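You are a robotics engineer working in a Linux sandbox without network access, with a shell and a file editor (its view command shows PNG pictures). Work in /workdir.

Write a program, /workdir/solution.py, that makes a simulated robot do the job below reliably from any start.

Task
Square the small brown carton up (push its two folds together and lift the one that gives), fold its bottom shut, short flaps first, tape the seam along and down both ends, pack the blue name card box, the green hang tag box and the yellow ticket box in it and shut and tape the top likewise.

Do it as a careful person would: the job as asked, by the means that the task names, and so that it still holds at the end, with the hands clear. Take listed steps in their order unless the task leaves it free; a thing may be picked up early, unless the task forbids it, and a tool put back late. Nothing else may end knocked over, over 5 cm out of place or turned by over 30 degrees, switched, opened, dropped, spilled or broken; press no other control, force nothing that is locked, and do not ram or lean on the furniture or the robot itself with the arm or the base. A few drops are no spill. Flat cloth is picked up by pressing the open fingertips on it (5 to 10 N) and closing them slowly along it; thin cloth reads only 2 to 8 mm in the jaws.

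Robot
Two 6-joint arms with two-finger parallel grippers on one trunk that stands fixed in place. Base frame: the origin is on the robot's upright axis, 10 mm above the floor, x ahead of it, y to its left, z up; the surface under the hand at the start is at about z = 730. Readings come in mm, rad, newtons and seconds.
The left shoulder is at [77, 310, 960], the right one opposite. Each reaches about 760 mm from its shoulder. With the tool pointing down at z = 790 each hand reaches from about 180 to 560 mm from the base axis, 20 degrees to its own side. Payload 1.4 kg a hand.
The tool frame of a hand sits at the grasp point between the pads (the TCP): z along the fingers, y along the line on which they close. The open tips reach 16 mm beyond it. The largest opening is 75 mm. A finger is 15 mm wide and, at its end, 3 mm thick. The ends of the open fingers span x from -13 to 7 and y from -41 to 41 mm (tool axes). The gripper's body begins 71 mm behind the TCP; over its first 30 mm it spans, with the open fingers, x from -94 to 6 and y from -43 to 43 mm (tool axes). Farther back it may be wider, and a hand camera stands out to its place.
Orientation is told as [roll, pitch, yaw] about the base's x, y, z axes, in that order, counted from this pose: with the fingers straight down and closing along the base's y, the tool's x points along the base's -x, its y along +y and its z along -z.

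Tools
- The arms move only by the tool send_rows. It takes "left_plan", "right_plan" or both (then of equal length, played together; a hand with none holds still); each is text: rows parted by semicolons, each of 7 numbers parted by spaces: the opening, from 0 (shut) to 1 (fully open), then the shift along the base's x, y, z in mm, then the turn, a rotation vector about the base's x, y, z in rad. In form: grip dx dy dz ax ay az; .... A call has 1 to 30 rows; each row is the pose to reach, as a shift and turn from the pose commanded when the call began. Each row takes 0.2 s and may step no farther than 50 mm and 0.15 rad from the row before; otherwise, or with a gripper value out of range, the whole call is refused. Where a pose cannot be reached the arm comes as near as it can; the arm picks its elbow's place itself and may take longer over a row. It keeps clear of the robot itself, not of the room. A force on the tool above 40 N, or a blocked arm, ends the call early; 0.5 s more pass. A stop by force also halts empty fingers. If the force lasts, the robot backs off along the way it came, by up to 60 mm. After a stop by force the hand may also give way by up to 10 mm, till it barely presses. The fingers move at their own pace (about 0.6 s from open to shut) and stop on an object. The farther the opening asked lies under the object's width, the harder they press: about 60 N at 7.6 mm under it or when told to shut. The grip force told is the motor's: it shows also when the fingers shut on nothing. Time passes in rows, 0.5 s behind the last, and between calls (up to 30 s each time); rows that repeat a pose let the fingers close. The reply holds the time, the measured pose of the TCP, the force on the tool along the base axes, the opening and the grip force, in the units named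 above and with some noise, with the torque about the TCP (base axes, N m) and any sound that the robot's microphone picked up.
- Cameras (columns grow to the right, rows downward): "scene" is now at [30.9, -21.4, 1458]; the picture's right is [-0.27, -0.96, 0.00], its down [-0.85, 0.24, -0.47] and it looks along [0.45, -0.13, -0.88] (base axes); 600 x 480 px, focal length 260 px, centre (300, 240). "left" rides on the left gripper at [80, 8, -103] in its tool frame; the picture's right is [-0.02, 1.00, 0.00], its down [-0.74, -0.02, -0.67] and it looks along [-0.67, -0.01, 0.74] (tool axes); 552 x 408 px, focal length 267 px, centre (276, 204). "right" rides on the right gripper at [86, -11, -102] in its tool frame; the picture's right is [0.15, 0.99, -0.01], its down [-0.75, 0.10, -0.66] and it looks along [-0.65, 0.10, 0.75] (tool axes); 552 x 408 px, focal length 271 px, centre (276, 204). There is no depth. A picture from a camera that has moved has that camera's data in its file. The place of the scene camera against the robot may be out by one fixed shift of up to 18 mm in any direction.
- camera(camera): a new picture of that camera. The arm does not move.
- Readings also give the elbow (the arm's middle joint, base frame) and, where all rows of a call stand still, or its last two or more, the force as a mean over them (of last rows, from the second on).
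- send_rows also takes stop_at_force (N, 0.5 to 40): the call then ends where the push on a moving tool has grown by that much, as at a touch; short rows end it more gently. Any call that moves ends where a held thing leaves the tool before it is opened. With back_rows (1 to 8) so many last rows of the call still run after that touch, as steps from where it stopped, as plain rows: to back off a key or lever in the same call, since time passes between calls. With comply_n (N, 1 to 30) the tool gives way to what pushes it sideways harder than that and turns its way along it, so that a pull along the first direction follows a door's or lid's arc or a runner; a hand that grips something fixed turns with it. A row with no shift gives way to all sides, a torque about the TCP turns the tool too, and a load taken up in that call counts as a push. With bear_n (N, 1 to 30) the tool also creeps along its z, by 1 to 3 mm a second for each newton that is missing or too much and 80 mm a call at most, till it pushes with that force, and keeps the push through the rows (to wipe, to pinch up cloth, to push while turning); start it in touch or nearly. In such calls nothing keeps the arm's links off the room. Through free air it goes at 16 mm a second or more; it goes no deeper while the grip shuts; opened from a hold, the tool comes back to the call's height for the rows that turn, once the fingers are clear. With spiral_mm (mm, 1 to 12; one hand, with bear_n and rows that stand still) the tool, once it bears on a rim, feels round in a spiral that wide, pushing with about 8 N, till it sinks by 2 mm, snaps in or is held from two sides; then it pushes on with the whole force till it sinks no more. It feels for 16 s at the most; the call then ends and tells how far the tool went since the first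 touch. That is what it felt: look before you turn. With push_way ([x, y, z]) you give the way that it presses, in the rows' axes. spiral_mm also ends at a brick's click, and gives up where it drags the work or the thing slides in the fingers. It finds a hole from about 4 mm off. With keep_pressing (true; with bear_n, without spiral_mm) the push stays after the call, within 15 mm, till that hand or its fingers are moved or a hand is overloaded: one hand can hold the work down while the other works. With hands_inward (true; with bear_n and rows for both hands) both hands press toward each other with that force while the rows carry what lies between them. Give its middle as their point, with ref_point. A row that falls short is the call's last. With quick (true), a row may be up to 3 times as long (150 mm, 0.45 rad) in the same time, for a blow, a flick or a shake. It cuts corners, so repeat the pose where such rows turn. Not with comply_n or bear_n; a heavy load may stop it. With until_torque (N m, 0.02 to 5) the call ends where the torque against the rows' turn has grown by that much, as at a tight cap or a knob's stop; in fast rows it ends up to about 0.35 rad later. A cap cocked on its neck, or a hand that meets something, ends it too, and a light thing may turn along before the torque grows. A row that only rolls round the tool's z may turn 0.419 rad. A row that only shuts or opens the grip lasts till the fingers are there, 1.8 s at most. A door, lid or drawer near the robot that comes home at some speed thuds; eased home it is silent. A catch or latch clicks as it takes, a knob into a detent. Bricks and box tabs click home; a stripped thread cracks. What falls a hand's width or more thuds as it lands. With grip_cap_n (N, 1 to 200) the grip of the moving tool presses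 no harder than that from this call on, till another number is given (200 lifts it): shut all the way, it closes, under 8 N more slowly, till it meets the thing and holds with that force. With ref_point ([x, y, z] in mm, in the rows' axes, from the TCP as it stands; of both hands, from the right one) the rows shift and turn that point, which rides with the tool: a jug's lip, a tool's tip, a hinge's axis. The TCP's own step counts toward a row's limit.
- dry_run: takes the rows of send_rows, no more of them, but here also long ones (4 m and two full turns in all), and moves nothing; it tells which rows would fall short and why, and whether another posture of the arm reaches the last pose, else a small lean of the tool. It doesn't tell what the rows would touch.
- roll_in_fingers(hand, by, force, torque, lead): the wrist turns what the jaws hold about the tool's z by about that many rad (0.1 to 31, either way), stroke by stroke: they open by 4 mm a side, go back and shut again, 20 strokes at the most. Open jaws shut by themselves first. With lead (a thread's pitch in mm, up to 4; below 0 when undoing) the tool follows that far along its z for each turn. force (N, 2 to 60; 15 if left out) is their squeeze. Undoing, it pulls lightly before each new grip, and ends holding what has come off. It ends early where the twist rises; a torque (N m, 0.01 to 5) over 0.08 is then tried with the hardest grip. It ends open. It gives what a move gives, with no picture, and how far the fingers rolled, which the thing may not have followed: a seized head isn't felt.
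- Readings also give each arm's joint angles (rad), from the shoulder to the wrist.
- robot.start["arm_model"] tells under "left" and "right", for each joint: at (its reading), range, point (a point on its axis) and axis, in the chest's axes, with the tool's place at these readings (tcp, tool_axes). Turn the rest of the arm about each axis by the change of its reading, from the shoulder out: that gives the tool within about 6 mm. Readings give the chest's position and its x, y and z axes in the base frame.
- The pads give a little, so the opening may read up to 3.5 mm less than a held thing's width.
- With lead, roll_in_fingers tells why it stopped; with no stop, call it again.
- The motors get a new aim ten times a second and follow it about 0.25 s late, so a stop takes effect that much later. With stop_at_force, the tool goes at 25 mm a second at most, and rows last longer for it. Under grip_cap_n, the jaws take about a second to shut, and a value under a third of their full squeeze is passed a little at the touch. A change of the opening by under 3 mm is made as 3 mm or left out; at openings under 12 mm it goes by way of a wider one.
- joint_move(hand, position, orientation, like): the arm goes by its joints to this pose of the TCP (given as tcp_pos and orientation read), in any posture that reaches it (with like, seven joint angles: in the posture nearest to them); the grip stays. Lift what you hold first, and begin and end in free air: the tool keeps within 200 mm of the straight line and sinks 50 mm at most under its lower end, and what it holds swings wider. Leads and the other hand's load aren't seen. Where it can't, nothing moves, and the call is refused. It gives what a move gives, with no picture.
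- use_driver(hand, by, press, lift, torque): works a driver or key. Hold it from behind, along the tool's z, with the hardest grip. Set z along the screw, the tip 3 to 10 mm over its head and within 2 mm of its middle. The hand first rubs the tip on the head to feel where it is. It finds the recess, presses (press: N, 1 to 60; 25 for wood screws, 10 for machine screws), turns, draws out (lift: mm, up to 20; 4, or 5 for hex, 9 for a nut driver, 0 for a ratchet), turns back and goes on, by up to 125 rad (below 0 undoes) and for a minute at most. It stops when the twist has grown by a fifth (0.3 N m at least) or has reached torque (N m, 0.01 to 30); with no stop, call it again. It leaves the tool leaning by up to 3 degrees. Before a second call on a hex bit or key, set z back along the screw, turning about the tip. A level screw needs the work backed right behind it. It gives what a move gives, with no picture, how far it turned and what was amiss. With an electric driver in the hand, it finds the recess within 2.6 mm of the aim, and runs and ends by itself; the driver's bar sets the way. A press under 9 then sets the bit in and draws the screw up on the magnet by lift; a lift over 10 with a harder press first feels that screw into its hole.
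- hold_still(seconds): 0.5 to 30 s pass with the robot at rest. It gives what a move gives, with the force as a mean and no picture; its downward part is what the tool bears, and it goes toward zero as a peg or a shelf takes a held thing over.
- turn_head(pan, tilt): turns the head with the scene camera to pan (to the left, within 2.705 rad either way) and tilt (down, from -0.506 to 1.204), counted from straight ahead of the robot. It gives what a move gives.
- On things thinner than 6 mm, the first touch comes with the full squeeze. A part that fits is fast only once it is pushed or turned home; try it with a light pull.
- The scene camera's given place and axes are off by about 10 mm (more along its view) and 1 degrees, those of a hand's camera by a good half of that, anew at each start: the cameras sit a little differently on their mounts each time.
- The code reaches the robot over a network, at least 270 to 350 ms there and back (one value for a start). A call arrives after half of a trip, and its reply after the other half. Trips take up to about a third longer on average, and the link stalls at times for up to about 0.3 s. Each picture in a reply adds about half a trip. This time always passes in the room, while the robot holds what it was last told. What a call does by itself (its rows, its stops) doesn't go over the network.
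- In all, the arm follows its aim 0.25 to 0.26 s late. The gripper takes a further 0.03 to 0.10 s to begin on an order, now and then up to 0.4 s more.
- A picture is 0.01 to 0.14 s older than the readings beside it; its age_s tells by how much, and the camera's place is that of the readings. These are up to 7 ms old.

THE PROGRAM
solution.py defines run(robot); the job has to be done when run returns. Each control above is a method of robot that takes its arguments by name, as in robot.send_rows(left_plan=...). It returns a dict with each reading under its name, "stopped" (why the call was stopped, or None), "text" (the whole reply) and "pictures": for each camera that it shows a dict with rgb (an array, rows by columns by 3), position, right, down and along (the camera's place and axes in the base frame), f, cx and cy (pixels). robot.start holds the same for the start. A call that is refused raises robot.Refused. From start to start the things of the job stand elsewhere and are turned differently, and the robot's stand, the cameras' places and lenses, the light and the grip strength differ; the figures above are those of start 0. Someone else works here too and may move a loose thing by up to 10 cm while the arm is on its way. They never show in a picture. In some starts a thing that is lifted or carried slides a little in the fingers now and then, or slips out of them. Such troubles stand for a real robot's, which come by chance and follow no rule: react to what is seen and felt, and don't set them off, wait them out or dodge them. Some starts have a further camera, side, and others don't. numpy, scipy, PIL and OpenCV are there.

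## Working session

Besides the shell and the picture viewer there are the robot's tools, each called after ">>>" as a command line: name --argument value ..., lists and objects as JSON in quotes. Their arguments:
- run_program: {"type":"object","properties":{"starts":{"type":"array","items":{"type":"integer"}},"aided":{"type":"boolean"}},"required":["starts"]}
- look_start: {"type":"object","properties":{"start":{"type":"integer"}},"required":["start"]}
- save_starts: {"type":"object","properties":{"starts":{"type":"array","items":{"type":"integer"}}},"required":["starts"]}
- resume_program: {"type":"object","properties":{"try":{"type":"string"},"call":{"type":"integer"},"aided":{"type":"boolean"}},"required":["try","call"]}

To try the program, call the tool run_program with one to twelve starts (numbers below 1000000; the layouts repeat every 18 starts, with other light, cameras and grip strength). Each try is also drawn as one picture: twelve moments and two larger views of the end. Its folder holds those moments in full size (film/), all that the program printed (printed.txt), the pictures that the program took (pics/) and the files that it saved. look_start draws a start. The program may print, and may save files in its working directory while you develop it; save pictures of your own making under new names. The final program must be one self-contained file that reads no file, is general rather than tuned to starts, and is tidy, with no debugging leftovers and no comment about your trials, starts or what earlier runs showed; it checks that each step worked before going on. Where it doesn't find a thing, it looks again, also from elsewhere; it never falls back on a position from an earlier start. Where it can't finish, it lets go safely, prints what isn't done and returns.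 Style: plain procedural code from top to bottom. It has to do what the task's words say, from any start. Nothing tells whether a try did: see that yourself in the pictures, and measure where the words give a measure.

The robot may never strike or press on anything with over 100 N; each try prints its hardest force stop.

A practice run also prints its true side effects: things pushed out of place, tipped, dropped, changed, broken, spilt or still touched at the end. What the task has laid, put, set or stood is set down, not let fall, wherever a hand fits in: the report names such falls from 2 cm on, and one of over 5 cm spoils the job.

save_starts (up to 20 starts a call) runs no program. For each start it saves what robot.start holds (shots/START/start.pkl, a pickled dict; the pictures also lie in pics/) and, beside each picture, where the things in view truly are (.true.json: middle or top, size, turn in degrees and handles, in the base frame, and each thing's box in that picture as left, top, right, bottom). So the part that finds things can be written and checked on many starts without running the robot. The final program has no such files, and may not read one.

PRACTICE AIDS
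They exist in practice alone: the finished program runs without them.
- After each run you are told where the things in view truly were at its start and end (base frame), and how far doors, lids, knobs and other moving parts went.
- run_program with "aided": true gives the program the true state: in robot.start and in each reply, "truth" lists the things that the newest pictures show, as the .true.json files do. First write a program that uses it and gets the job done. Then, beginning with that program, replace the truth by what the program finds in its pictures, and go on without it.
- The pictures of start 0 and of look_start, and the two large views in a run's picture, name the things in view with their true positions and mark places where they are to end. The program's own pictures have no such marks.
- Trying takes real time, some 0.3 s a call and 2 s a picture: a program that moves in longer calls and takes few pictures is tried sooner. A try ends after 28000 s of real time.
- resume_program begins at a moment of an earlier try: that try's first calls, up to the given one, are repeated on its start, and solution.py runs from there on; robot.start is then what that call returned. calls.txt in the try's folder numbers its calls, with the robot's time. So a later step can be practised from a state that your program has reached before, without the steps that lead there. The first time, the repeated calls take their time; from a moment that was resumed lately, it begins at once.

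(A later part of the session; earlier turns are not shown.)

```bash
cd /workdir && cat src/c_sight.py src/d_survey.py
```

```text
# ---------------------------------------------------------------- fitting outlines to pictures

CORNERS = np.array([[a, b, c] for a in (-1, 1) for b in (-1, 1) for c in (-1, 1)], float)
TIP_CORNER = TIP + [3, 0, 0]
EDGES = [(axis, np.insert([a, b], axis, 0.0)) for axis in range(3) for a in (-1.0, 1.0) for b in (-1.0, 1.0)]


def corners(solid):
    return solid.middle + (CORNERS * solid.half) @ solid.R.T


def in_sight(view, points, margin=6):
    """Which points lie in the picture and are not hidden by the robot."""
    pixels = project(view, points)
    rays = points - view.place
    length = np.linalg.norm(rays, axis=-1)
    seen = (rays @ view.axes[:, 2] > 40) & (pixels > 3).all(-1) & (pixels < np.array(view.rgb.shape[1::-1]) - 4).all(-1)
    for ball in np.vstack(view.arms):
        d = ball[:3] - view.place
        if d @ d > 75 ** 2:
            along = rays @ d / length
            seen &= (along < 0) | (along > length + ball[3]) | (d @ d - along ** 2 > (ball[3] + margin) ** 2)
    if view.place[2] > 880:
        seen &= view.place[0] + rays[..., 0] * np.minimum(1, (view.place[2] - 870) / np.maximum(-rays[..., 2], 1)) > 168
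    return seen


def silhouette(view, solids):
    mask = np.zeros(view.rgb.shape[:2], np.uint8)
    for solid in solids:
        pixels = np.clip(project(view, corners(solid)), -3000, 3000)
        cv2.fillConvexPoly(mask, cv2.convexHull(np.round(pixels * 16).astype(np.int32)), 1, shift=4)
    return mask.astype(np.float32)


def outline(view, solids, spacing=6):
    """Points on the visible outline of the solids: solid's number, place in its axes, pixel, outward normal."""
    number, local, normals = [], [], []
    for i, solid in enumerate(solids):
        eye = (view.place - solid.middle) @ solid.R
        for axis, signs in EDGES:
            if np.sum(signs * eye > solid.half) == 1 and solid.half[axis] > 6:
                count = max(2, int(2 * solid.half[axis] / spacing))
                points = signs + np.outer(np.linspace(-1, 1, count + 2)[1:-1], np.eye(3)[axis])
                out = cross(np.eye(3)[axis], signs * solid.half - eye)
                out = (solid.R @ out * np.sign(out @ signs)) @ view.axes
                number += [i] * count
                local += list(points)
                normals += [unit(out[:2])] * count
    number, local, normals = np.array(number), np.array(local), np.array(normals)
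    points = placed(solids, number, local)
    pixels = project(view, points)
    beside = sample(silhouette(view, solids), pixels[:, None] + normals[:, None] * np.array([[2], [3.5], [6]]))
    keep = (beside.max(1) < 0.5) & in_sight(view, points)
    return number[keep], local[keep], pixels[keep], normals[keep]


def placed(solids, number, local):
    middle, R, half = (np.array([getattr(solid, key) for solid in solids])[number] for key in ("middle", "R", "half"))
    return middle + np.einsum("nij,nj->ni", R, local * half)


def warmth(view):
    """High on brown card; about zero on the table and on anything grey."""
    if not hasattr(view, "warmth"):
        rgb = cv2.GaussianBlur(view.rgb, (0, 0), 0.7) + 12
        view.warmth = np.log(rgb[..., 0] / rgb[..., 2]) * 0.75 + np.log(rgb[..., 0] / rgb[..., 1]) * 0.25
    return view.warmth


def match_outline(view, solids, radius, signal):
    """For each outline point, the place nearby where the signal falls most steeply outward."""
    number, local, pixels, normals = outline(view, solids)
    if not len(number):
        return Record(number=number, local=local, pixels=pixels, normals=normals, expected=0)
    steps = np.arange(-radius - 3, radius + 3.1, 0.5)
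    line = pixels[:, None] + normals[:, None] * steps[:, None]
    tangent = normals[:, None, ::-1] * [1, -1]
    profile = np.mean([sample(signal(view), line + k * tangent) for k in (-1.5, 0, 1.5)], 0)
    fall = -ndimage.gaussian_filter1d(profile, 2, axis=1, order=1)[:, 5:-5] * 7
    steps = steps[5:-5]
    best = 1 + (fall * (1 - 0.4 * (steps / radius) ** 2))[:, 1:-1].argmax(1)
    a, b, c = (fall[np.arange(len(best)), best + k] for k in (-1, 0, 1))
    good = (b > 0.12) & (b >= a) & (b >= c)
    found = pixels + normals * (steps[best] + 0.25 * (c - a) / np.maximum(2 * b - a - c, 1e-6))[:, None]
    return Record(number=number[good], local=local[good], pixels=found[good], normals=normals[good],
                  expected=len(number))


def fit(views, model, start, spread, radii, signal=warmth):
    """Parameters, near the start, at which model(parameters) has the outline that the views show.

    Also gives the share of the outline that is found where the model has it."""
    start, spread = np.array(start, float), np.array(spread, float)

    def misses(z):
        solids = model(start + z * spread)
        return np.concatenate([np.sum((project(view, placed(solids, m.number, m.local)) - m.pixels) * m.normals, 1)
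                               for view, m in zip(views, matches)])

    z = np.zeros(len(start))
    for radius in radii:
        solids = model(start + z * spread)
        matches = [match_outline(view, solids, radius, signal) for view in views]
        miss = misses(z)
        slope = np.column_stack([(misses(z + 0.01 * e) - miss) / 0.01 for e in np.eye(len(z))])
        change = np.zeros(len(z))
        for scale in np.linspace(radius, max(0.5, radius / 5), 6):
            weight = 1 / (1 + ((miss + slope @ change) / scale) ** 2) / (1.5 + scale) ** 2
            change = -np.linalg.solve(slope.T * weight @ slope + np.eye(len(z)), slope.T @ (weight * miss) + z)
        z = z + change
    return start + z * spread, np.sum(np.abs(misses(z)) < 1.5) / max(1, sum(m.expected for m in matches))


# ---------------------------------------------------------------- the carton's shape
# Carton axes: x along the long walls, y from the front wall to the back wall, z toward the bottom flaps.

LENGTH, WIDTH, BOARD, FLAP = 220.0, 140.0, 3.5, 70.5
LONG_HALF, SHORT_HALF = 45.5, 42.0  # half the height of a long wall, of a short wall
FLAT = 2 * DEG
BOTTOM, TOP = 0, 1


def carton_axes(carton):
    return turn(carton.yaw * Z) @ turn((1 - carton.turns) * np.pi / 2 * X)


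def panels(carton):
    """The carton resting on the table: for front, right, back and left in turn the wall, bottom flap and top flap."""
    a, b = LENGTH / 2 * X, WIDTH / 2 * heading(carton.shear)
    hinges = [-a - b, a - b, a + b, b - a, -a - b]
    parts = []
    for k in range(4):
        along, middle = unit(hinges[k + 1] - hinges[k]), (hinges[k] + hinges[k + 1]) / 2
        inward = cross(Z, along)
        middle = middle - BOARD / 2 * inward
        length, half = (WIDTH, SHORT_HALF) if k % 2 else (LENGTH, LONG_HALF)
        parts.append((middle, np.column_stack([along, inward, Z]), [length, BOARD, 2 * half]))
        for end, up in ((BOTTOM, Z), (TOP, -Z)):
            out = np.cos(carton.flaps[end, k]) * up + np.sin(carton.flaps[end, k]) * inward
            parts.append((middle + half * up + FLAP / 2 * out, np.column_stack([along, cross(out, along), out]),
                          [length - 5, BOARD, FLAP]))
    R = carton_axes(carton)
    solids = [block(R @ middle, R @ axes, size) for middle, axes, size in parts]
    bearing_parts = solids if carton.turns % 2 else solids[::3]
    origin = np.r_[carton.place[:2], S.table - min(corners(solid)[:, 2].min() for solid in bearing_parts)]
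    return [block(origin + solid.middle, solid.R, 2 * solid.half) for solid in solids]


def carton_with(carton, **values):
    return Record(**{**vars(carton), **values})


def keep_carton(carton):
    S.carton, S.things["carton"] = carton, panels(carton)


# ---------------------------------------------------------------- finding things on the table

CELL = 3.0
MAP = np.stack(np.meshgrid(np.arange(110, 960, CELL), np.arange(-900, 620, CELL), indexing="ij"), -1)


def colours(rgb, seen=True):
    """Red and blue against green (logs, grey is 0) and brightness."""
    rgb = rgb / S.grey + 2
    return Record(red=np.log(rgb[..., 0] / rgb[..., 1]), blue=np.log(rgb[..., 2] / rgb[..., 1]), light=rgb[..., 1],
                  seen=seen)


def top_view(view, height):
    """The picture laid out on a level plane."""
    points = np.dstack([MAP, np.full(MAP.shape[:2], height)])
    return colours(sample(view.rgb, project(view, points)), in_sight(view, points, 4))


def inland(points):
    """How far these points lie inside the table's edge."""
    cells = np.clip(np.round((points[..., :2] - MAP[0, 0]) / CELL).astype(int), 0, np.array(MAP.shape[:2]) - 1)
    return S.inland[cells[..., 0], cells[..., 1]]


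def best_place(layers, yaws, allowed=True):
    """Where a pattern fits best. layers: pairs of a map and a function that gives the pattern's weight at (x, y)."""
    best = -np.inf, None, None
    reach = max(size for _, _, size in layers)
    x, y = np.meshgrid(*[CELL * np.arange(-int(reach / CELL), int(reach / CELL) + 1)] * 2, indexing="ij")
    for yaw in yaws:
        u, v = np.cos(yaw) * x + np.sin(yaw) * y, np.cos(yaw) * y - np.sin(yaw) * x
        score = 0
        for image, pattern, _ in layers:
            weight = pattern(u, v).astype(np.float32)
            score = score + cv2.filter2D(image.astype(np.float32), -1, weight / weight.sum(),
                                         borderType=cv2.BORDER_CONSTANT) / len(layers)
        score = np.where(allowed, score, -9)
        cell = np.unravel_index(score.argmax(), score.shape)
        if score[cell] > best[0]:
            best = score[cell], np.r_[MAP[cell], 0], yaw
    return best


def patch(x0, x1, y0, y1):
    return lambda x, y: (x > x0) & (x < x1) & (y > y0) & (y < y1)


def is_table(top):
    return top.seen & (top.red < -0.08) & (top.red > -0.33) & (top.blue < -0.02) & (top.blue > -0.33)


def is_card(top):
    return top.seen & (top.red > 0.1) & (top.red < 0.33) & (top.blue < -0.18) & (top.blue > -0.6)


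def find_table(view):
    """Takes grey from the robot's base plate, then finds the table's top and the leaflet that stands on it."""
    plate = np.array([[[x, y, 866] for x in (90, 110, 130) for y in (-130, -90, 60, 100)]], float)
    S.grey = np.median(sample(view.rgb, project(view, plate))[0], 0)
    S.grey /= S.grey[1]
    top = top_view(view, S.table)
    parts, count = ndimage.label(ndimage.binary_opening(is_table(top), iterations=3))
    if not count:
        raise Failed("the table is not seen")
    sizes = np.bincount(parts.ravel())[1:]
    green = np.isin(parts, 1 + np.flatnonzero(sizes > 0.08 * sizes.max()))
    hull = cv2.convexHull(np.argwhere(green)[:, ::-1].astype(np.int32))
    S.inland = CELL * ndimage.distance_transform_edt(cv2.fillConvexPoly(np.zeros(green.shape, np.uint8), hull, 1))
    paper = top.seen & (top.red > -0.06) & (S.inland > 0)
    white = paper & (top.red < 0.09) & (np.abs(top.blue) < 0.14) & (top.light > 0.85 * np.median(top.light[green]))
    score, foot, yaw = best_place([(white, patch(0, 22, -210, 210), 250),
                                   (-1.0 * white, patch(-25, 0, -210, 210), 250),
                                   (paper - 1.0 * is_table(top), patch(0, 110, -210, 210), 250)],
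                                  np.arange(-40, 41, 2) * DEG, MAP[..., 0] > 450)
    if score < 0.25:
        raise Failed("the leaflet is not seen")
    R = turn(yaw * Z)
    slant = R @ turn(LEAFLET_LEAN * Y)
    foot[2] = S.table
    S.things["leaflet"] = [block(foot + slant @ [10, 0, 145], slant, [30, 440, 290]),
                           block(foot + R @ [145, 0, 130], R, [100, 440, 260])]


LEAFLET_LEAN = 20 * DEG


def find_flat_carton(view):
    """The flat carton's place, and its turn but for half a circle."""
    top = top_view(view, S.table + 9)
    score, middle, yaw = best_place([(is_card(top) - 1.0 * is_table(top), patch(-180, 180, -116, 116), 220)],
                                    np.arange(-180, 0, 3) * DEG, S.inland > 30)
    if score < 0.45:
        return None
    return Record(place=middle, yaw=yaw, shear=FLAT, flaps=np.zeros((2, 4)), turns=0)


def carton_values(carton):
    return np.r_[carton.place[:2], carton.yaw, carton.shear, carton.flaps.ravel()]


def carton_from(carton, v):
    return carton_with(carton, place=np.r_[v[:2], 0], yaw=v[2], shear=max(FLAT, v[3]), flaps=v[4:].reshape(2, 4))


def leeway(shear=0.0, flaps=0.0):
    """How far the carton's values may have changed."""
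    return np.r_[15, 15, 0.1, shear, np.broadcast_to(flaps, (2, 4)).ravel()]


def refit_carton(views, carton, spread=leeway(), radii=(5, 3, 2)):
    values, share = fit(views, lambda v: panels(carton_from(carton, v)), carton_values(carton), spread, radii)
    return carton_from(carton, values), share


def drawn_to_card(view, carton, spread):
    """The carton changed so that its silhouette covers most brown card and least else, and how well it does."""
    card = (2.0 * is_card(colours(cv2.GaussianBlur(view.rgb, (0, 0), 0.8))) - 1).astype(np.float32)
    for reach in (70, 15):
        shape = silhouette(view, panels(carton))
        x, y, w, h = cv2.boundingRect(shape.astype(np.uint8))
        window = np.pad(card, reach, constant_values=-1)[y:y + h + 2 * reach, x:x + w + 2 * reach]
        best = cv2.minMaxLoc(cv2.matchTemplate(window, shape[y:y + h, x:x + w], cv2.TM_CCORR))[3]
        middle = np.mean([solid.middle for solid in panels(carton)], 0)
        slope = project(view, middle + [X, Y]) - project(view, middle)
        carton = carton_with(carton, place=carton.place + np.r_[np.linalg.solve(slope.T, np.array(best) - reach), 0])
    values, score = carton_values(carton), np.vdot(silhouette(view, panels(carton)), card)
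    for size in (2, 1, 1, 1, 0.5, 0.5, 0.5, 0.25, 0.25, 0.25):
        for step in np.diag(size * spread)[spread > 0]:
            for trial in (values + step, values - step):
                covered = np.vdot(silhouette(view, panels(carton_from(carton, trial))), card)
                if covered > score:
                    values, score = trial, covered
    return carton_from(carton, values), score


def slot_darkness(views, carton):
    """How dark the slots between the upper layer's flaps are, where this turn of the flat carton has them."""
    along = heading(carton.yaw)
    rows = np.array([[carton.place + (S.table + 12) * Z + x * along + y * cross(Z, along) for x in np.arange(-56, -23, 2)]
                     for y in (-105, -90, -75, -60, 60, 75, 90, 105)])
    dips = []
    for view in views:
        light = sample(view.rgb[..., 0], project(view, rows))[in_sight(view, rows).all(1)]
        dips += list(1 - light.min(1) / np.median(light, 1))
    return np.median(dips) if dips else 0


def right_way_round(views, carton):
    return max((carton, carton_with(carton, yaw=wrap(carton.yaw + np.pi))), key=lambda c: slot_darkness(views, c))


def between_fingertips(views, camera):
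    """The middle between the open fingertips' near corners, in the camera's axes."""
    eye = Record(place=camera.place, axes=camera.axes, f=views[0].f, centre=views[0].centre)
    light = np.percentile([view.rgb.max(2) for view in views], 65, axis=0)
    steps = np.arange(-30, 30.1, 0.25)
    rays = []
    for side in (-1, 1):
        tip, root = project(eye, TIP_CORNER + [[0, 38.3 * side, 0], [0, 40.3 * side, -20]])
        along = unit(tip - root)
        grid = tip + steps[:, None, None] * along + steps[:, None] * along[::-1] * [-1, 1]
        window = sample(light, grid)
        parts = ndimage.label(window < np.percentile(window, [4, 60]).mean())[0]
        cells = np.argwhere(parts == 1 + np.bincount(parts[:8].ravel(), minlength=2)[1:].argmax())
        end = cells[:, 0].max()
        pixel = grid[end, int(round(cells[cells[:, 0] > end - 10, 1].mean()))]
        rays.append(np.r_[(pixel - eye.centre) / eye.f, 1])
    depths = np.linalg.lstsq(np.c_[-rays[0], rays[1]], 76.6 * camera.axes[1], rcond=None)[0]
    return depths @ rays / 2


def calibrate(views, carton):
    """Fits the joints' offsets, the cameras' errors and the table's height to views of the flat carton."""
    arm_spread = np.r_[np.array([0.4, 0.4, 0.4, 2.5, 2.5, 2.5]) * DEG, 7, 7, 7, 0.3, 0.3, 0.5, [0.4 * DEG] * 3]
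    tips = {hand: between_fingertips([view for view in views if view.name == hand], S.camera[hand]) for hand in HANDS}

    def model(v):
        S.table, S.camera["scene"].error = v[3], v[4:10]
        for hand, part in zip(HANDS, (v[10:25], v[25:40])):
            camera = S.camera[hand]
            misplaced = (TIP_CORNER - camera.place) @ camera.axes - turn(part[12:]) @ tips[hand]
            camera.error = part[9:] + np.r_[misplaced, NONE]
            S.arm[hand].offset, S.arm[hand].shift = part[:6], part[6:9]
        for view in views:
            located(view)
        keep_carton(carton_with(carton, place=np.r_[v[:2], 0], yaw=v[2]))
        return S.things["carton"]

    return fit(views, model, np.r_[carton.place[:2], carton.yaw, 740, np.zeros(36)],
               np.r_[20, 20, 0.1, 12, 8, 8, 10, [0.8 * DEG] * 3, arm_spread, arm_spread],
               (45, 35, 25, 16, 10, 6, 4, 3, 2))[1]



# ---------------------------------------------------------------- the three boxes

BOX_SIZE = np.array([97.0, 57.5, 34.5])
BOX_COLOURS = {"blue name card box": lambda top: (top.blue > 0.14) & (top.red < -0.1),
               "green hang tag box": lambda top: (top.red + top.blue < -0.55) & (top.red < -0.28),
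               "yellow ticket box": lambda top: (top.blue < -0.3 - 1.5 * top.red) & (np.abs(top.red - 0.1) < 0.17)}


def unlike_table(view):
    """Zero on the table, lit or in shadow, and high on all else."""
    if not hasattr(view, "unlike_table"):
        rgb = cv2.GaussianBlur(view.rgb, (0, 0), 0.7) + 2
        tint = np.log(rgb[..., ::2] / rgb[..., 1:2])
        top = top_view(view, S.table)
        table = is_table(top) & (S.inland > 0)
        usual = np.median([top.red[table], top.blue[table]], 1) if table.sum() > 300 else [-0.16, -0.14]
        view.unlike_table = np.clip(2.5 * np.linalg.norm(tint - usual - np.log(S.grey[::2]), axis=2) - 0.1, 0, 0.45)
    return view.unlike_table


def box_at(values):
    return block([values[0], values[1], S.table + values[5] / 2], turn(values[2] * Z), values[3:])


def spot_box(view, name):
    """Roughly where the view has this box on the table: x, y and turn."""
    top = top_view(view, S.table + 28)
    colour = top.seen & BOX_COLOURS[name](top)
    lid, label = patch(-50, 50, -30, 30), patch(-38, 38, -19, 19)
    white = top.seen & (np.abs(top.red) < 0.1) & (np.abs(top.blue) < 0.2) & ~is_table(top)
    score, middle, yaw = best_place([(colour, lambda x, y: lid(x, y) & ~label(x, y), 60),
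                                     ((colour | white) - 1.0 * is_table(top), lid, 60)],
                                    np.arange(0, 180, 6) * DEG,
                                    (S.inland > 0) & (ndimage.uniform_filter(1.0 * colour, 33) > 0.04))
    return np.r_[middle[:2], yaw] if score > 0.4 else None


def refit_box(views, values, radii):
    return fit(views, lambda v: [box_at(v)], np.r_[values[:3], BOX_SIZE], [15, 15, 0.15, 5, 3, 2], radii, unlike_table)


# ---------------------------------------------------------------- the tape gun
# Gun axes: x from the handle to the roller, z along the roller. It lies on its side, z up.

GUN_HEIGHT = 29.0
HANDLE = block([-89.5, -17, 0], np.eye(3), [124, 22, 28])
ROLL, ROLL_RADIUS, TAPE_WIDTH = np.array([38.0, 9, 0]), 53.0, 48.0
ROLLER, ROLLER_RADIUS = np.array([141.5, -50.5, 0]), 12.0


def redness(view):
    if not hasattr(view, "redness"):
        rgb = cv2.GaussianBlur(view.rgb, (0, 0), 0.7) / S.grey + 4
        view.redness = np.clip(np.log(rgb[..., 0] / rgb[..., 1]), -0.1, 0.5)
    return view.redness


def gun_parts(place, R):
    """The handle, and the roll as a polygon."""
    across = 2 * ROLL_RADIUS * np.array([np.cos(np.pi / 16), np.sin(np.pi / 16)]) * 1.01
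    roll = [block(place + R @ ROLL, R @ turn(k * np.pi / 8 * Z), [*across, TAPE_WIDTH]) for k in range(8)]
    return [block(place + R @ HANDLE.middle, R @ HANDLE.R, 2 * HANDLE.half), *roll]


def gun_lying(values):
    return np.r_[values[:2], S.table + GUN_HEIGHT], turn(values[2] * Z)


def spot_gun(view):
    """Roughly where the view has the gun on the table: x, y and turn."""
    top = top_view(view, S.table + 42)
    red = top.seen & (top.red > 0.58)
    orange = top.seen & ~red & (top.red > 0.2) & (top.blue < -0.4)

    def ring(inner, outer):
        return lambda x, y: np.abs(2 * np.hypot(x - ROLL[0], y - ROLL[1]) - inner - outer) <= outer - inner

    score, middle, yaw = best_place([(red, patch(-150, -30, -27, -7), 160), (red, ring(0, 33), 160),
                                     (orange, ring(40, 53), 160)], np.arange(-180, 180, 4) * DEG,
                                    ndimage.binary_dilation(S.inland > 0, iterations=30))
    return np.r_[middle[:2], yaw] if score > 0.5 else None


def refit_gun(views, values, radii):
    return fit(views, lambda v: gun_parts(*gun_lying(v)), values, [15, 15, 0.15], radii, redness)

# ---------------------------------------------------------------- looking round

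def survey():
    """Finds the table and the flat carton, and calibrates arms and cameras on the carton."""
    learn_cameras()
    S.table = 740.0
    S.things = {"leaflet": [block([720, -200, 870], np.eye(3), [200, 900, 270])]}
    park(*HANDS)
    S.now = S.robot.turn_head(pan=-0.15, tilt=1.05)
    views = [look("scene")]
    find_table(views[0])
    carton = right_way_round(views, refit_carton(views, find_flat_carton(views[0]), radii=(8, 5, 3, 2))[0])
    keep_carton(carton)
    for hand in HANDS:
        for goal in viewpoints(hand, carton.place + S.table * Z, 7):
            travel(**{hand: goal})
            views.append(look(hand))
        park(hand)
    calibrate(views, carton)
    for hand in HANDS:
        S.arm[hand].goal = aim(where(hand), true_pose(hand)[1], OPEN)
    view = look("scene")
    find_table(view)
    note_loose_things(view)


def note_box(views, name):
    """Looks for a box in the first view, measures it in all, and tells whether it was found."""
    rough = spot_box(views[0], name)
    if rough is None:
        return False
    values, share = refit_box(views, rough, (8, 5, 3, 2) if views[0].name in HANDS else (4, 3, 2))
    if share > 0.3:
        S.things[name] = [box_at(values)]
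    return share > 0.3


def keep_gun(values):
    S.gun = values
    place, R = gun_lying(values)
    S.things["gun"] = [gun_parts(place, R)[0], block(place + R @ [25, 9, 0], R, [130, 106, 58]),
                       block(place + R @ [115, -32, 0], R, [80, 64, 58])]


def note_gun(views):
    rough = spot_gun(views[0])
    if rough is not None:
        keep_gun(refit_gun(views, rough, (8, 5, 3, 2) if views[0].name in HANDS else (4, 3, 2))[0])
    return rough is not None


def note_loose_things(view):
    for name in BOX_COLOURS:
        note_box([view], name)
    note_gun([view])


def locate_carton(guesses, **freedom):
    """With the arms out of the way, finds which of the guesses the carton is like, and where it is."""
    park(*HANDS)
    view = look("scene")
    spread = leeway(**freedom)
    rough = [drawn_to_card(view, carton_with(guess, yaw=guess.yaw + change * DEG), spread)
             for guess in guesses for change in (0, -25, 25)]
    carton, share, _ = max(((*refit_carton([view], carton, spread), covered) for carton, covered in rough),
                           key=lambda found: (2 + found[1]) * found[2])
    if share < 0.3:
        raise Failed("the carton is not as it should be")
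    keep_carton(carton)
    return carton
```

```bash
cd /workdir && cat src/e_boxes.py src/f_square.py src/g_turn.py
```

```text
# ---------------------------------------------------------------- handling the boxes

BOX_GRIP, BOX_WEIGHT = 20, 1.8


def box_grasps(box):
    """Ways to take a box across its width, the upright ones first."""
    return [aim(np.r_[box.middle[:2], S.table + 19], tool_axes(np.sin(tilt) * side - np.cos(tilt) * Z, side), OPEN,
                point=np.array([0, 0, 6.0]))
            for tilt in np.array([0, -10, 10, -20, 20, -30]) * DEG for side in (box.R[:, 0], -box.R[:, 0])]


def carried_to(goal, solid, middle, R):
    """The goal that goes along when the solid is put at this middle with these axes."""
    change = R @ solid.R.T
    return changed(goal, place=middle + change @ (goal.place - solid.middle), R=change @ goal.R)


def take_up(hand, solids, weight):
    """From now on the arm bears this weight and keeps these solids clear too."""
    p, R = true_pose(hand)
    S.arm[hand].load = weight, (solids[0].middle - p) @ R
    S.arm[hand].carried = np.vstack([np.c_[(corners(solid) - p) @ R, np.zeros(8)] for solid in solids])


def let_go(hand):
    S.arm[hand].load, S.arm[hand].carried = (0.0, NONE), []


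def look_over_box(name):
    box = S.things[name][0]
    for goal in viewpoints("left", box.middle, 3, (200, 260), 55 * DEG)[::-1] or viewpoints("left", box.middle, 2):
        travel(left=goal)
        if note_box([look("left")], name):
            return S.things[name][0]
    raise Failed(f"the {name} is not found")


def draw_box_nearer(name):
    box = S.things[name][0]
    back = unit(([60, 300, 0] - box.middle) * [1, 1, 0])
    top = box.middle + box.half[2] * Z
    above, touch = easiest("left", ([aim(top + 40 * Z, R), aim(top, R)] for tilt in np.arange(30, 71, 10) * DEG
                                    for R in [tool_axes(-np.sin(tilt) * back - np.cos(tilt) * Z, cross(Z, back))]), name)
    travel(left=above)
    move(8, left=[touch, changed(touch, push=-7 * Z), changed(touch, 110 * back, push=3 * back - 7 * Z),
                  changed(touch, 105 * back), changed(above, 105 * back)])
    S.things[name] = [block(box.middle + 100 * back, box.R, 2 * box.half)]


def move_box(name, middle, yaw):
    """Puts a box elsewhere on the table."""
    for attempt in range(5):
        box = look_over_box(name)
        plans = [[changed(g, 75 * Z), g, changed(put, 75 * Z), put] for g in box_grasps(box) for half in (0, np.pi)
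                 for put in [carried_to(g, box, np.r_[middle[:2], box.middle[2]], turn((yaw + half) * Z))]]
        above, grasp, over, put = plan = easiest("left", plans, name)
        if reach_margin("left", plan) < 3 * DEG:
            draw_box_nearer(name)
            continue
        travel(left=above)
        move(12, left=changed(grasp, 32 * Z))
        settle("left", within=2)
        move(8, left=grasp)
        move(options=dict(grip_cap_n=BOX_GRIP), left=[changed(grasp, opening=0)] * 7)
        del S.things[name]
        take_up("left", [box], BOX_WEIGHT)
        move(15, left=changed(above, opening=0))
        travel(25, left=changed(over, opening=0))
        move(10, left=changed(put, -Z, opening=0))
        let_go("left")
        move(15, left=[put, put, put, over])
        S.things[name] = [block(np.r_[middle[:2], box.middle[2]], turn(yaw * Z), 2 * box.half)]
        return


def clear_boxes_from(zone):
    """Moves each box that lies in the zone, a list of solids, to the nearest free place within easy reach."""
    shoulder = np.array([60, 300, S.table + 15])
    places = np.c_[MAP[::4, ::4].reshape(-1, 2), np.full(MAP[::4, ::4, 0].size, shoulder[2])]
    radius = np.linalg.norm(places - shoulder, axis=1)
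    ends = places + np.array([-22, 22])[:, None, None] * (places - shoulder) / radius[:, None]
    for name in sorted(BOX_COLOURS, key=lambda name: -S.things[name][0].middle[1]):
        box = S.things[name][0]
        if min(distances(np.vstack([corners(box), box.middle]), solid).min() for solid in zone) > 0:
            continue
        room = np.min([distances(ends, solid) - 72 for solid in obstacles(name)]
                      + [distances(ends, solid) - 42 for solid in zone] + [inland(ends) - 48], axis=(0, 1))
        room = np.min([room, radius - 260, 560 - radius, places[:, 0] - 290], axis=0)
        best = np.argmin(np.linalg.norm(places - box.middle, axis=1) - 20 * np.minimum(room, 0))
        move_box(name, places[best], bearing(places[best] - shoulder))

# ---------------------------------------------------------------- squaring the carton up

def leaning(inward, tilt, pitch=0):
    """Fingers that close along a level direction and lean that way by tilt, and away from the robot by pitch."""
    ahead = cross(Z, inward) * np.sign(-inward[1])
    down = np.sin(pitch * DEG) * ahead - np.cos(pitch * DEG) * Z
    return tool_axes(np.sin(tilt * DEG) * inward + np.cos(tilt * DEG) * down, -ahead)


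def floor_area(place, yaw, x0, x1, y0, y1):
    R = turn(yaw * Z)
    return block(np.r_[place[:2], S.table + 30] + R @ [(x0 + x1) / 2, (y0 + y1) / 2, 0], R, [x1 - x0, y1 - y0, 60])


def rim(solid):
    """Points round a solid's foot."""
    loop = corners(solid)[[0, 2, 6, 4, 0]] + 10 * Z
    return np.vstack([np.linspace(a, b, 10) for a, b in zip(loop, loop[1:])])


def room_round(solid):
    points = rim(solid)
    return min(distances(points, part).min() for part in S.things["leaflet"] + S.things["gun"])


def choose_work_place():
    """Where the carton is to stand: on the table, facing the robot, in reach of both arms and clear of all else."""
    def cost(place):
        yaw = bearing(place) - np.pi / 2
        room = [inland(rim(floor_area(place, yaw, -115, 115, -75, 75))).min() - 25, inland(place) - 100,
                room_round(floor_area(place, yaw, -115, 255, -116, 116)) - 30,
                room_round(floor_area(place, yaw, 250, 340, -30, 100)) - 15]
        return np.linalg.norm((place - [420, -70, 0]) * [1, 0.6, 0]) - 5 * np.minimum(room, 0).sum()

    place = min((np.array([x, y, 0.0]) for x in range(380, 531, 10) for y in range(-120, 41, 10)), key=cost)
    S.work = Record(place=place, yaw=bearing(place) - np.pi / 2)


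def sliding_way(carton):
    """The flat carton's poses on its way to the work place."""
    end = S.work.place + WIDTH / 2 * heading(S.work.yaw)
    swing = wrap(S.work.yaw - carton.yaw)
    shifts = sorted((np.array([x, y, 0.0]) for x in range(-120, 61, 15) for y in range(-60, 151, 15)), key=np.linalg.norm)
    way = []
    for part in np.linspace(0, 1, 2 + int(abs(swing) / (12 * DEG)))[1:-1]:
        place, yaw = carton.place + part * (end - carton.place), carton.yaw + part * swing
        free = (shift for shift in shifts if room_round(floor_area(place + shift, yaw, -182, 182, -116, 116)) > 25)
        way.append((place + next(free, NONE), yaw))
    return way + [(end, carton.yaw + swing)]


def make_room():
    choose_work_place()
    zone = [floor_area(place, yaw, -195, 195, -130, 130) for place, yaw in sliding_way(S.carton)]
    clear_boxes_from(zone + [floor_area(S.work.place, S.work.yaw, -275, 300, -140, 140)])


def slide_flat_carton():
    """Slides the flat carton to the work place under two fingertips."""
    for stroke in range(9):
        carton = locate_carton([S.carton])
        way = [(carton.place, carton.yaw)] + sliding_way(carton)[:5]
        if len(way) == 2 and np.linalg.norm(way[1][0] - carton.place) < 18 and abs(way[1][1] - carton.yaw) < 6 * DEG:
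            return
        swing = way[-1][1] - carton.yaw
        paths = {}
        for hand in HANDS:
            spots = np.array([place + (S.table + 9) * Z - SIDE[hand] * 92 * heading(S.work.yaw + yaw - carton.yaw - swing / 2)
                              for place, yaw in way])
            drags = [NONE] + [3 * unit(step + 1e-6) for step in np.diff(spots, axis=0)]
            paths[hand] = easiest(hand, ([aim(spot, leaning(SIDE[hand] * heading(S.work.yaw), 20, pitch), push=drag - 5 * Z)
                                          for spot, drag in zip(spots, drags)] for pitch in (0, 15, -15, 30, 45)), "carton")
        travel(**{hand: changed(path[0], 50 * Z, push=NONE) for hand, path in paths.items()})
        move(10, **{hand: [changed(path[0], push=NONE), path[0]] for hand, path in paths.items()})
        move(7, **{hand: path[1:] for hand, path in paths.items()})
        move(12, **{hand: [changed(path[-1], up * Z, push=NONE) for up in (0, 50)] for hand, path in paths.items()})
    raise Failed("the flat carton does not slide to the work place")


def raise_fold(carton, height, overbend):
    """The left fingertips stop the left fold; the right ones push the other toward it, lift it and take it over."""
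    u, start = heading(carton.yaw), carton.shear / DEG
    hinge = carton.place + (LENGTH - WIDTH * np.cos(carton.shear)) / 2 * u + S.table * Z
    lower_finger = TIP + [0, -12, 0]

    def fold(angle):
        return hinge + (WIDTH + 1) * (np.cos(angle * DEG) * u + np.sin(angle * DEG) * Z) + (height - 5) * Z

    def pusher(angle, pitch):
        return aim(fold(angle), leaning(-u, np.interp(angle, [0, 45, 90, 130], [38, 48, 42, 36]), pitch), 24,
                   point=lower_finger)

    pitch = max((0, 8, 16, 24), key=lambda p: min(0.15, reach_margin("right", [pusher(a, p) for a in (0, 45, 90, 135)])))
    stop = easiest("left", ([aim(hinge - (LENGTH + 14) * u, leaning(u, 38, p))] for p in (0, 8, 16, 24)), "carton")[0]
    ready = changed(pusher(start, pitch), 16 * u)
    travel(left=changed(stop, 40 * Z - 10 * u), right=changed(ready, 35 * Z + 10 * u))
    move(8, left=changed(stop, 8 * Z), right=changed(ready, 4 * Z))
    settle(*HANDS, within=2)
    move(4, left=[changed(stop, -2 * Z), changed(stop, -2 * Z, push=-8 * Z)])
    stop = changed(stop, place=where("left"))
    if start < 5:
        down = changed(ready, -(height + 2) * Z)
        move(4, right=[down, changed(down, push=-3 * Z)])
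        hinge[2] = where("right", lower_finger)[2]
        ready = changed(pusher(start, pitch), 16 * u)
    move(4, right=ready)
    settle("right", within=1.2)
    hinge += u * ((stop.place - hinge) @ u + LENGTH + 4)
    move(3, right=changed(pusher(start, pitch), -8 * u))

    def squeeze(angle, force, down=0):
        line = unit(fold(angle) - stop.place)
        return changed(stop, push=force * line * [1, 1, 0] - 8 * Z), changed(pusher(angle, pitch), push=-force * line - down * Z)

    def go(*stages):
        left, right = zip(*(squeeze(*stage) for stage in stages))
        move(5, left=list(left), right=list(right))

    def need(angle):
        return np.interp(angle, [6, 12, 25, 40, 55, 70, 85], [26, 22, 15, 10, 7, 5, 4])

    if start < 5:
        go((2, 8), (4.5, 16), (6, 24), (7.5, 26))
    go((max(start, 10), need(start) / 1.1),
       *[(a, need(a), np.interp(a, [60, 85], [0, 5])) for a in (15, 25, 40, 55, 70, 85) if a > start])
    move(10, left=[stop, changed(stop, 15 * Z - 20 * u), changed(stop, 120 * Z - 120 * u)])
    move(7, right=[squeeze(a, 1, 6)[1] for a in np.linspace(95, overbend, 5)])
    move(7, right=[squeeze(a, 0, down)[1] for a, down in ((115, 3), (100, 1), (88, 0))]
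         + [changed(pusher(88, pitch), 40 * u + 30 * Z)])
    return hinge - LENGTH / 2 * u


def square_up():
    overbend = 135
    for height in (6.5, 8.5, 5, 7.5, 10, 6):
        carton = S.carton
        front = raise_fold(carton, height, overbend) * [1, 1, 0]
        guesses = [carton_with(carton, shear=shear, place=front + WIDTH / 2 * np.cos(shear) * heading(carton.yaw))
                   for shear in np.array([88, 2, 20, 40, 60, 110]) * DEG]
        keep_carton(guesses[0])
        shear = locate_carton(guesses, shear=0.2).shear / DEG
        if shear > 84:
            return
        if shear > 70:
            overbend += 89 - shear
    raise Failed("the carton does not stay square")

# ---------------------------------------------------------------- standing the carton up and turning it over

FRONT, RIGHT, BACK, LEFT = range(4)
FLAP_GRIP = 25


def middle_of(carton):
    return np.mean([wall.middle for wall in panels(carton)[::3]], 0)


def with_flaps(carton, end, ks, angle):
    flaps = carton.flaps.copy()
    flaps[end, ks] = angle * DEG
    return carton_with(carton, flaps=flaps)


def pinch(hand, carton, end, k, slant):
    """The hand holding a long flap by its faces, the fingers slanting in from the hand's own side."""
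    flap = panels(carton)[3 * k + 1 + end]
    out, inward = flap.R[:, 2], SIDE[hand] * heading(carton.yaw)
    return aim(flap.middle + 14 * out - 20 * inward, tool_axes(np.sin(slant) * inward - np.cos(slant) * out, -inward), point=NONE)


def stand_up(place, yaw):
    """Takes the lying carton by the upper flap that faces the robot and stands it on its far end."""
    carton = S.carton
    end, k = (BOTTOM, BACK) if carton.turns == 0 else (TOP, FRONT)
    stages = [with_flaps(carton_with(carton, place=carton.place + part * (place - carton.place),
                                     yaw=carton.yaw + part * wrap(yaw - carton.yaw), turns=carton.turns + part),
                         end, k, np.interp(part, [0, 0.4, 1], [-24, 0, 6])) for part in np.linspace(0, 1, 7)]
    plans = ([changed(pinch("right", stage, end, k, slant * DEG), 4 * Z) for stage in stages] for slant in (35, 45, 25, 55))
    before, *path = easiest("right", ([changed(plan[0], -55 * plan[0].R[:, 2] - 14 * Z, opening=OPEN), *plan] for plan in plans),
                            "carton")
    travel(right=before)
    settle("right", within=3)
    move(10, right=changed(path[0], -14 * Z, opening=OPEN))
    move(options=dict(grip_cap_n=FLAP_GRIP), right=[changed(path[0], -down * Z) for down in (12, 9, 6, 3, 0, 0, 0)])
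    move(20, right=[changed(goal, 35 * Z) for goal in path[1:]])
    move(8, right=changed(path[-1], -4 * Z))
    move(15, right=[changed(path[-1], up * Z, opening=50) for up in (-4, -4, -4, 55)])
    keep_carton(with_flaps(stages[-1], end, k, 0))
    locate_carton([S.carton, carton], shear=0.15)
```

```bash
cd /workdir && cat src/h_fold.py src/i_tape.py dev/x_seam.py dev/dbg.py dev/b.sh dev/o.sh dev/show.sh
```

```text
# ---------------------------------------------------------------- folding the flaps

CREASE = 380.0  # N mm that fold a long flap


def upper_end():
    return BOTTOM if S.carton.turns == 1 else TOP


def on_flap(k, angle, radius):
    """The place on an upper flap's outer face at this distance from its hinge, and the way that shuts it."""
    wall = panels(S.carton)[3 * k]
    inward, c, s = wall.R[:, 1], np.cos(angle * DEG), np.sin(angle * DEG)
    hinge, way = wall.middle + wall.half[2] * Z + BOARD / 2 * inward, c * inward - s * Z
    return hinge + radius * (c * Z + s * inward) - BOARD * way, way


def set_flaps(ks, angle):
    keep_carton(with_flaps(S.carton, upper_end(), ks, angle))


def pad_on_flap(k, angle, radius, R, opening, force, shift=NONE):
    """The fingers astride an upper flap, the outer one's pad on its face. Only the pads grip the card."""
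    place, way = on_flap(k, angle, radius)
    outer = -np.sign(R[:, 1] @ on_flap(k, 0, 0)[1])
    return aim(place + shift, R, opening, force * way, TIP + outer * opening / 2 * Y)


def come_astride(paths, ks):
    ready = {hand: changed(paths[hand][0], -8 * on_flap(k, 0, 0)[1]) for hand, k in zip(HANDS, ks)}
    travel(**{hand: changed(ready[hand], 45 * Z) for hand in HANDS})
    settle(*HANDS, within=3)
    move(10, **ready)


def push_through(paths, most=12):
    """Takes the hands through their goals in step; a hand that lags pushes harder till it has caught up."""
    extra = dict.fromkeys(paths, 0.0)
    for stage in zip(*paths.values()):
        stage = dict(zip(paths, stage))
        for attempt in range(5):
            move(6, **{hand: changed(goal, push=goal.push + extra[hand] * unit(goal.push)) for hand, goal in stage.items()})
            lags = {hand: (goal.place - where(hand, goal.point)) @ unit(goal.push) for hand, goal in stage.items()}
            angles('push','scene'); print('      ',*[(round(lags[h]),'%.1f'%extra[h],felt(h).round(1)) for h in paths])
            for hand, goal in stage.items():
                force = np.linalg.norm(goal.push)
                extra[hand] = np.clip(extra[hand] + 0.13 * lags[hand], -force, most - force)
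            if max(lags.values()) < 5:
                break


def fold_short_flaps():
    """Both hands fold the short flaps at once, and far past level, as the card springs back."""
    keep_carton(carton_with(S.carton, shear=np.pi / 2))
    u = heading(S.carton.yaw)
    paths = {hand: [pad_on_flap(k, angle, np.interp(angle, [90, 165], [50, 46]), leaning(SIDE[hand] * u, tilt, 20), 28, min(2.5, angle / 20))
                    for angle in range(0, 166, 15) for tilt in [np.interp(angle, [110, 165], [18, 6])]]
             for hand, k in zip(HANDS, (LEFT, RIGHT))}
    come_astride(paths, (LEFT, RIGHT))
    move(6, **paths); angles('short','scene')
    move(10, **{hand: [changed(goal, push=NONE) for goal in paths[hand][:5:-1]]
                + [changed(paths[hand][6], 85 * Z - SIDE[hand] * 50 * u, push=NONE)] for hand in HANDS}); angles('off','scene')
    set_flaps([LEFT, RIGHT], 88)
    locate_carton([S.carton], shear=0.04)


def fold_long_flaps(along):
    """The right hand draws the far flap shut and the left hand folds the near one; then the left fingers hold both."""
    u = heading(S.carton.yaw)
    near, far = (FRONT, BACK) if upper_end() == BOTTOM else (BACK, FRONT)

    def radius(angle):
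        return np.interp(angle, [0, 60, 90], [58, 56, 52])

    def force(angle):
        return min(1, angle / 20) * CREASE / radius(angle)

    def hook(angle, pitch):
        place, way = on_flap(far, angle, radius(angle) - 5)
        fingers = leaning(-u, 48, pitch)[:, 2]
        aside = np.interp(angle, [50, 85], [-5, 28])
        return aim(place + (along + aside) * u - 17 * np.tan(max(0, pitch - angle) * DEG) * way,
                   tool_axes(fingers, cross(Z, fingers)), 0, 0.85 * force(angle) * way, TIP_CORNER)

    def pad(angle):
        fingers = leaning(u, 45, np.interp(angle, [70, 90], [18, 0]))[:, 2]
        return pad_on_flap(near, angle, radius(angle), tool_axes(fingers, -u), 40, force(angle), along * u)

    paths = {"left": [pad(angle) for angle in (0, 18, 30, 42, 54, 66, 77, 85, 90)],
             "right": easiest("right", ([hook(angle, pitch) for angle in (0, 12, 22, 33, 45, 58, 75, 88, 90)] for pitch in (20, 30, 40, 50)), "carton")}
    come_astride(paths, (near, far))
    push_through({hand: path[1:] for hand, path in paths.items()})
    set_flaps([near, far], 90)
    move(10, left=[aim(where("left"), paths["left"][-1].R, 40, -17 * Z)] * 2,
         right=[changed(paths["right"][-1], shift, push=NONE) for shift in (NONE, 50 * (Z + u))]); angles('held','scene','left')

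# ---------------------------------------------------------------- handling the tape gun

GUN_WEIGHT, GUN_MIDDLE = 4.5, np.array([15.0, -8, 0])
GUN_HOLD = np.array([-58.0, -17, -2])


def gun_grasp(values, way):
    """The hand on the handle of the lying gun, its camera toward the roll (way 1) or away from it (way -1)."""
    place, R = gun_lying(values)
    return aim(place + R @ GUN_HOLD, tool_axes(-Z, way * R[:, 0]), 60, point=-6 * X)


def pick_gun(hand, way):
    grasp = gun_grasp(S.gun, way)
    travel(**{hand: changed(grasp, 70 * Z)})
    settle(hand, within=2)
    move(10, **{hand: grasp})
    settle(hand, within=2)
    move(options=dict(grip_cap_n=200), **{hand: [changed(grasp, opening=0)] * 5})
    solids = S.things.pop("gun")
    place, R = gun_lying(S.gun)
    take_up(hand, [block(place + R @ GUN_MIDDLE, R, NONE)] + solids, GUN_WEIGHT)
    S.held = Record(roller=grasp.point + (place + R @ ROLLER - grasp.place) @ grasp.R, axes=grasp.R.T @ R)
    move(12, **{hand: changed(grasp, 80 * Z, opening=0)})


def put_gun(hand, values, way):
    put = changed(gun_grasp(values, way), opening=0)
    travel(22, **{hand: changed(put, 60 * Z)})
    settle(hand, within=3)
    move(8, **{hand: put})
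    let_go(hand)
    move(12, **{hand: [put] + [changed(put, up * Z, opening=60) for up in (0, 0, 0, 70)]})
    keep_gun(values)


def roller_at(place, way, pitch, push=NONE):
    """The gun's roller at this place, the handle leading along the way and raised by pitch."""
    x = -np.cos(pitch * DEG) * way - np.sin(pitch * DEG) * Z
    z = cross(Z, way)
    return aim(place, np.column_stack([x, cross(z, x), z]) @ S.held.axes.T, 0, push, S.held.roller)
def shift_standing(place, yaw):
    carton=S.carton; end=upper_end(); k=FRONT if end==BOTTOM else BACK
    stages=[carton_with(carton, place=carton.place + part * (place - carton.place), yaw=carton.yaw + part * wrap(yaw - carton.yaw)) for part in np.linspace(0,1,4)]
    plans=([pinch("right", stage, end, k, slant * DEG) for stage in stages] for slant in (35, 45, 25, 55))
    before, *path = easiest("right", ([changed(plan[0], -55 * plan[0].R[:, 2], opening=45), *plan] for plan in plans), "carton")
    travel(right=before); settle("right", within=3)
    move(10, right=changed(path[0], opening=45))
    move(options=dict(grip_cap_n=FLAP_GRIP), right=[path[0]]*6)
    move(12, right=[changed(goal, 10 * Z) for goal in path]+[path[-1]])
    move(15, right=[changed(path[-1], up * Z, opening=45) for up in (0,0,0, 55)])
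    keep_carton(stages[-1]); locate_carton([S.carton], shear=0.05)
def seam(s,z,pitch,f=0,down=0):
    t=-heading(S.carton.yaw); H=S.table+165
    return roller_at(S.carton.place+s*t+(H+z)*Z,t,pitch,f*t-down*Z)
def rep(tag,*cams):
    angles(tag,*cams); t=-heading(S.carton.yaw); A=np.column_stack([t,cross(Z,t),Z]); o=S.carton.place+(S.table+165)*Z
    g=truth('red tape gun'); r=''
    if g and 'handles' in g:
        c=np.array(g['centre']); d=unit(c-g['handles'][0]); n=unit(cross(Z,t)-d*(d@cross(Z,t))); x=turn(-np.arctan2(17,94)*n)@d
        r='true %s pitch %.0f'%(((c+141.5*x-50.5*cross(n,x)+OFF-o)@A).round(),np.arctan2(-x[2],-x@t)/DEG)
    print('      roller',((where('right',S.held.roller)-o)@A).round(),r,'F',(felt('right')@A).round(1),'L',((where('left')-o)@A).round(),(felt('left')@A).round(1))
def st(tag,*a,cams=('scene',),step=5,**k): move(step,right=seam(*a,**k)); rep(tag,*cams)
def corner(side,a,pitch,f): return seam(side*(113.5+12*np.cos(a*DEG)),12*np.sin(a*DEG),pitch,-side*f*np.cos(a*DEG),f*np.sin(a*DEG))
OFF=np.array([7,-1,0.])

# ---- debug layer (development only)
import builtins, pickle, copy
np.set_printoptions(precision=2,suppress=True,linewidth=200)
_f=open('out.txt','w'); DATA=[]; VERB=[1]; CALLS=[0]
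def print(*a): builtins.print(*a,file=_f,flush=True)
class Spy:
    def __init__(s,r): s.r=r; s.start=r.start; s.Refused=r.Refused; s.truth=r.start.get('truth')
    def __getattr__(s,n):
        def f(**k):
            o=getattr(s.r,n)(**k); CALLS[0]+=1; s.truth=o.get('truth',s.truth); return o
        return f
def things():
    T=S.robot.truth; return (T['things'] if isinstance(T,dict) else T) or []
def truth(name):
    for t in things():
        if t['name']==name: return t
def pic(c): return S.robot.camera(camera=c)['pictures'][c]
def angles(tag='',*cams):
    for c in cams: pic(c)
    o=[]
    for t in things():
        n=t['name']
        if 'now' in t and 'carton' in n:
            if abs(t['now'])>1.5 and n[-9:] not in('back wall','ight wall'): o.append(''.join(w[0] for w in n.split()[3:])+'=%.0f'%t['now'])
            elif n.endswith('back wall'): o.append('sh=%.0f'%(180-t['now']))
        elif n=='small brown carton' or (n=='red tape gun' and t['tilt']>2): o.append('%s%s y%.0f t%.0f'%(n[0].upper(),np.array(t['centre']).astype(int),t['yaw'],t['tilt']))
        elif 'tape' in n and 'gun' not in n: o.append(str(t))
    print('##',CALLS[0],tag,S.now['time_s'],' '.join(sorted(o)))
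_play=play
def play(paths,**o):
    ok=_play(paths,**o)
    ex=[l for l in S.now['text'].split('\n') if not l.startswith(('left_','right_','time_s','chest','head','left joints','right joints')) and 'stops so far' not in l]
    if not ok or ex: print('NOTE',CALLS[0],S.now['stopped'],ex)
    for h,p in paths.items():
        g=p[-1]; m=[np.minimum(q-LOW,HIGH-q) for q in (posture(h,x)-S.arm[h].offset for x in p)]; m=np.min(m,0)
        if m.min()<0.02: print('LIMIT',CALLS[0],h,m)
        if VERB[0]: print('  ',CALLS[0],h[0],g.place.round(0),'err',(where(h,g.point)-g.place).round(1),'F',np.round(S.now[h+'_force']))
    return ok
def save(tag):
    pickle.dump({k:v for k,v in vars(S).items() if k not in('robot',)}|{'calls':CALLS[0]},open('state_%s.pkl'%tag,'wb')); print('SAVED',tag,'call',CALLS[0])
def restore(robot,blob):
    import base64,zlib
    d=pickle.loads(zlib.decompress(base64.b64decode(blob))); CALLS[0]=d.pop('calls'); vars(S).update(d); S.robot=robot
def run(robot):
    import traceback
    robot=Spy(robot)
    try:
        if 'BLOB' in globals(): restore(robot,BLOB)
        else: wake(robot)
        main(robot)
    except Exception: print(''.join(traceback.format_exc().splitlines(True)[-9:])); S.LAST=LAST; save('crash')
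_easiest=easiest
def easiest(hand,plans,*t):
    plans=list(plans); p=_easiest(hand,plans,*t); print('   easiest',hand,[i for i,x in enumerate(plans) if x is p],'of',len(plans),'%.0f'%ease(hand,p,obstacles(*t))); return p
def lean(s,t,u): return tool_axes(s*u*np.sin(t*DEG)-Z*np.cos(t*DEG),-cross(Z,u))

def snap(tag,v,c):
    im=cv2.resize(v.rgb.astype(np.uint8),None,fx=2,fy=2,interpolation=cv2.INTER_CUBIC)
    for s in panels(c):
        for p in project(v,corners(s)): cv2.circle(im,tuple(np.round(p*2+.5).astype(int)),1,(255,0,0),-1)
    x,y=(2*project(v,c.place+(S.table+100)*Z)).astype(int)
    cv2.imwrite('see_%03d_%s.png'%(CALLS[0],tag),im[max(0,y-170):y+170,max(0,x-220):x+220,::-1])
_look=look; LAST={}
def look(n): LAST[n]=_look(n); return LAST[n]
_locate=locate_carton
def locate_carton(g,**k):
    try: c=_locate(g,**k)
    finally: angles('located')
    print('SEE',c.place[:2].round(),'yaw %.1f shear %.1f'%(c.yaw/DEG,c.shear/DEG),(c.flaps/DEG).round().astype(int).tolist(),'share %.2f'%refit_carton([LAST['scene']],c,radii=(2,))[1]); snap('c',LAST['scene'],c); return c
def felt(hand):
    """force that the tip exerts, from joint deflection (friction not removed)"""
    q=read_joints(hand); L=chain(hand,q); tau=(joints_for(hand,*S.arm[hand].command)-q)*STIFFNESS; p=L[0]+L[1]@S.arm[hand].goal.point
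    J=np.array([torques(L,e,p) for e in np.eye(3)]).T; w=1/((FRICTION+LOAD_FRICTION*np.abs(own_weight(L)))*STIFFNESS)
    return np.linalg.lstsq(J*w[:,None],tau*w,rcond=None)[0]
def true_carton():
    t=truth('small brown carton'); w=[x for x in things() if x['name'].endswith('wall')]
    if not t or not w: return None
    sh=(180-w[0]['now'] if 'back' in w[0]['name'] else w[0]['now'])*DEG; yaw=t['yaw']*DEG
    return carton_with(S.carton,yaw=yaw,shear=sh,place=np.r_[t['centre'][:2],0]+70*heading(yaw+sh*(1 if S.carton.turns==1 else -1)))
#!/bin/bash
# usage: b.sh eN [state.pkl]  -> solution.py (experiment build)
cd /workdir
cat src/[a-y]_*.py dev/dbg.py > solution.py
if [ -n "$2" ]; then python3 -c "
import zlib,base64,pickle
b=open('$2','rb').read(); print('BLOB=',base64.b64encode(zlib.compress(b)))
import sys; sys.stderr.write('resume at call %d\n'%pickle.loads(b)['calls'])" >> solution.py; fi
cat dev/$1.py >> solution.py
python3 -m py_compile solution.py && rm -rf __pycache__
#!/bin/bash
# prints out.txt of all tries of the last run (or run number $1)
n=${1:-$(ls -d /workdir/runs/* | tail -1 | sed 's/.*\/\([0-9]*\)_.*/\1/')}
for d in /workdir/runs/${n}*; do echo "== $(basename $d)"; grep -E "${G:-.}" $d/out.txt | tail -${T:-200} | cut -c1-${W:-200}; done
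#!/bin/bash
# usage: show.sh cols scale [glob] [skip] ; montage of the last run's pictures -> dev/m1.png
d=${RUN:-$(ls -d /workdir/runs/* | tail -1)}
python3 -c "
import sys,glob; sys.path.insert(0,'/workdir/dev')
from mont import mont
import os; os.system('rm -f /workdir/dev/m1.png'); mont(sorted(glob.glob('$d/pics/${3:-*}.png'))[${4:-3:}],'/workdir/dev/m1.png',$1,$2,${CROP:-(50,40,550,380)})"
```

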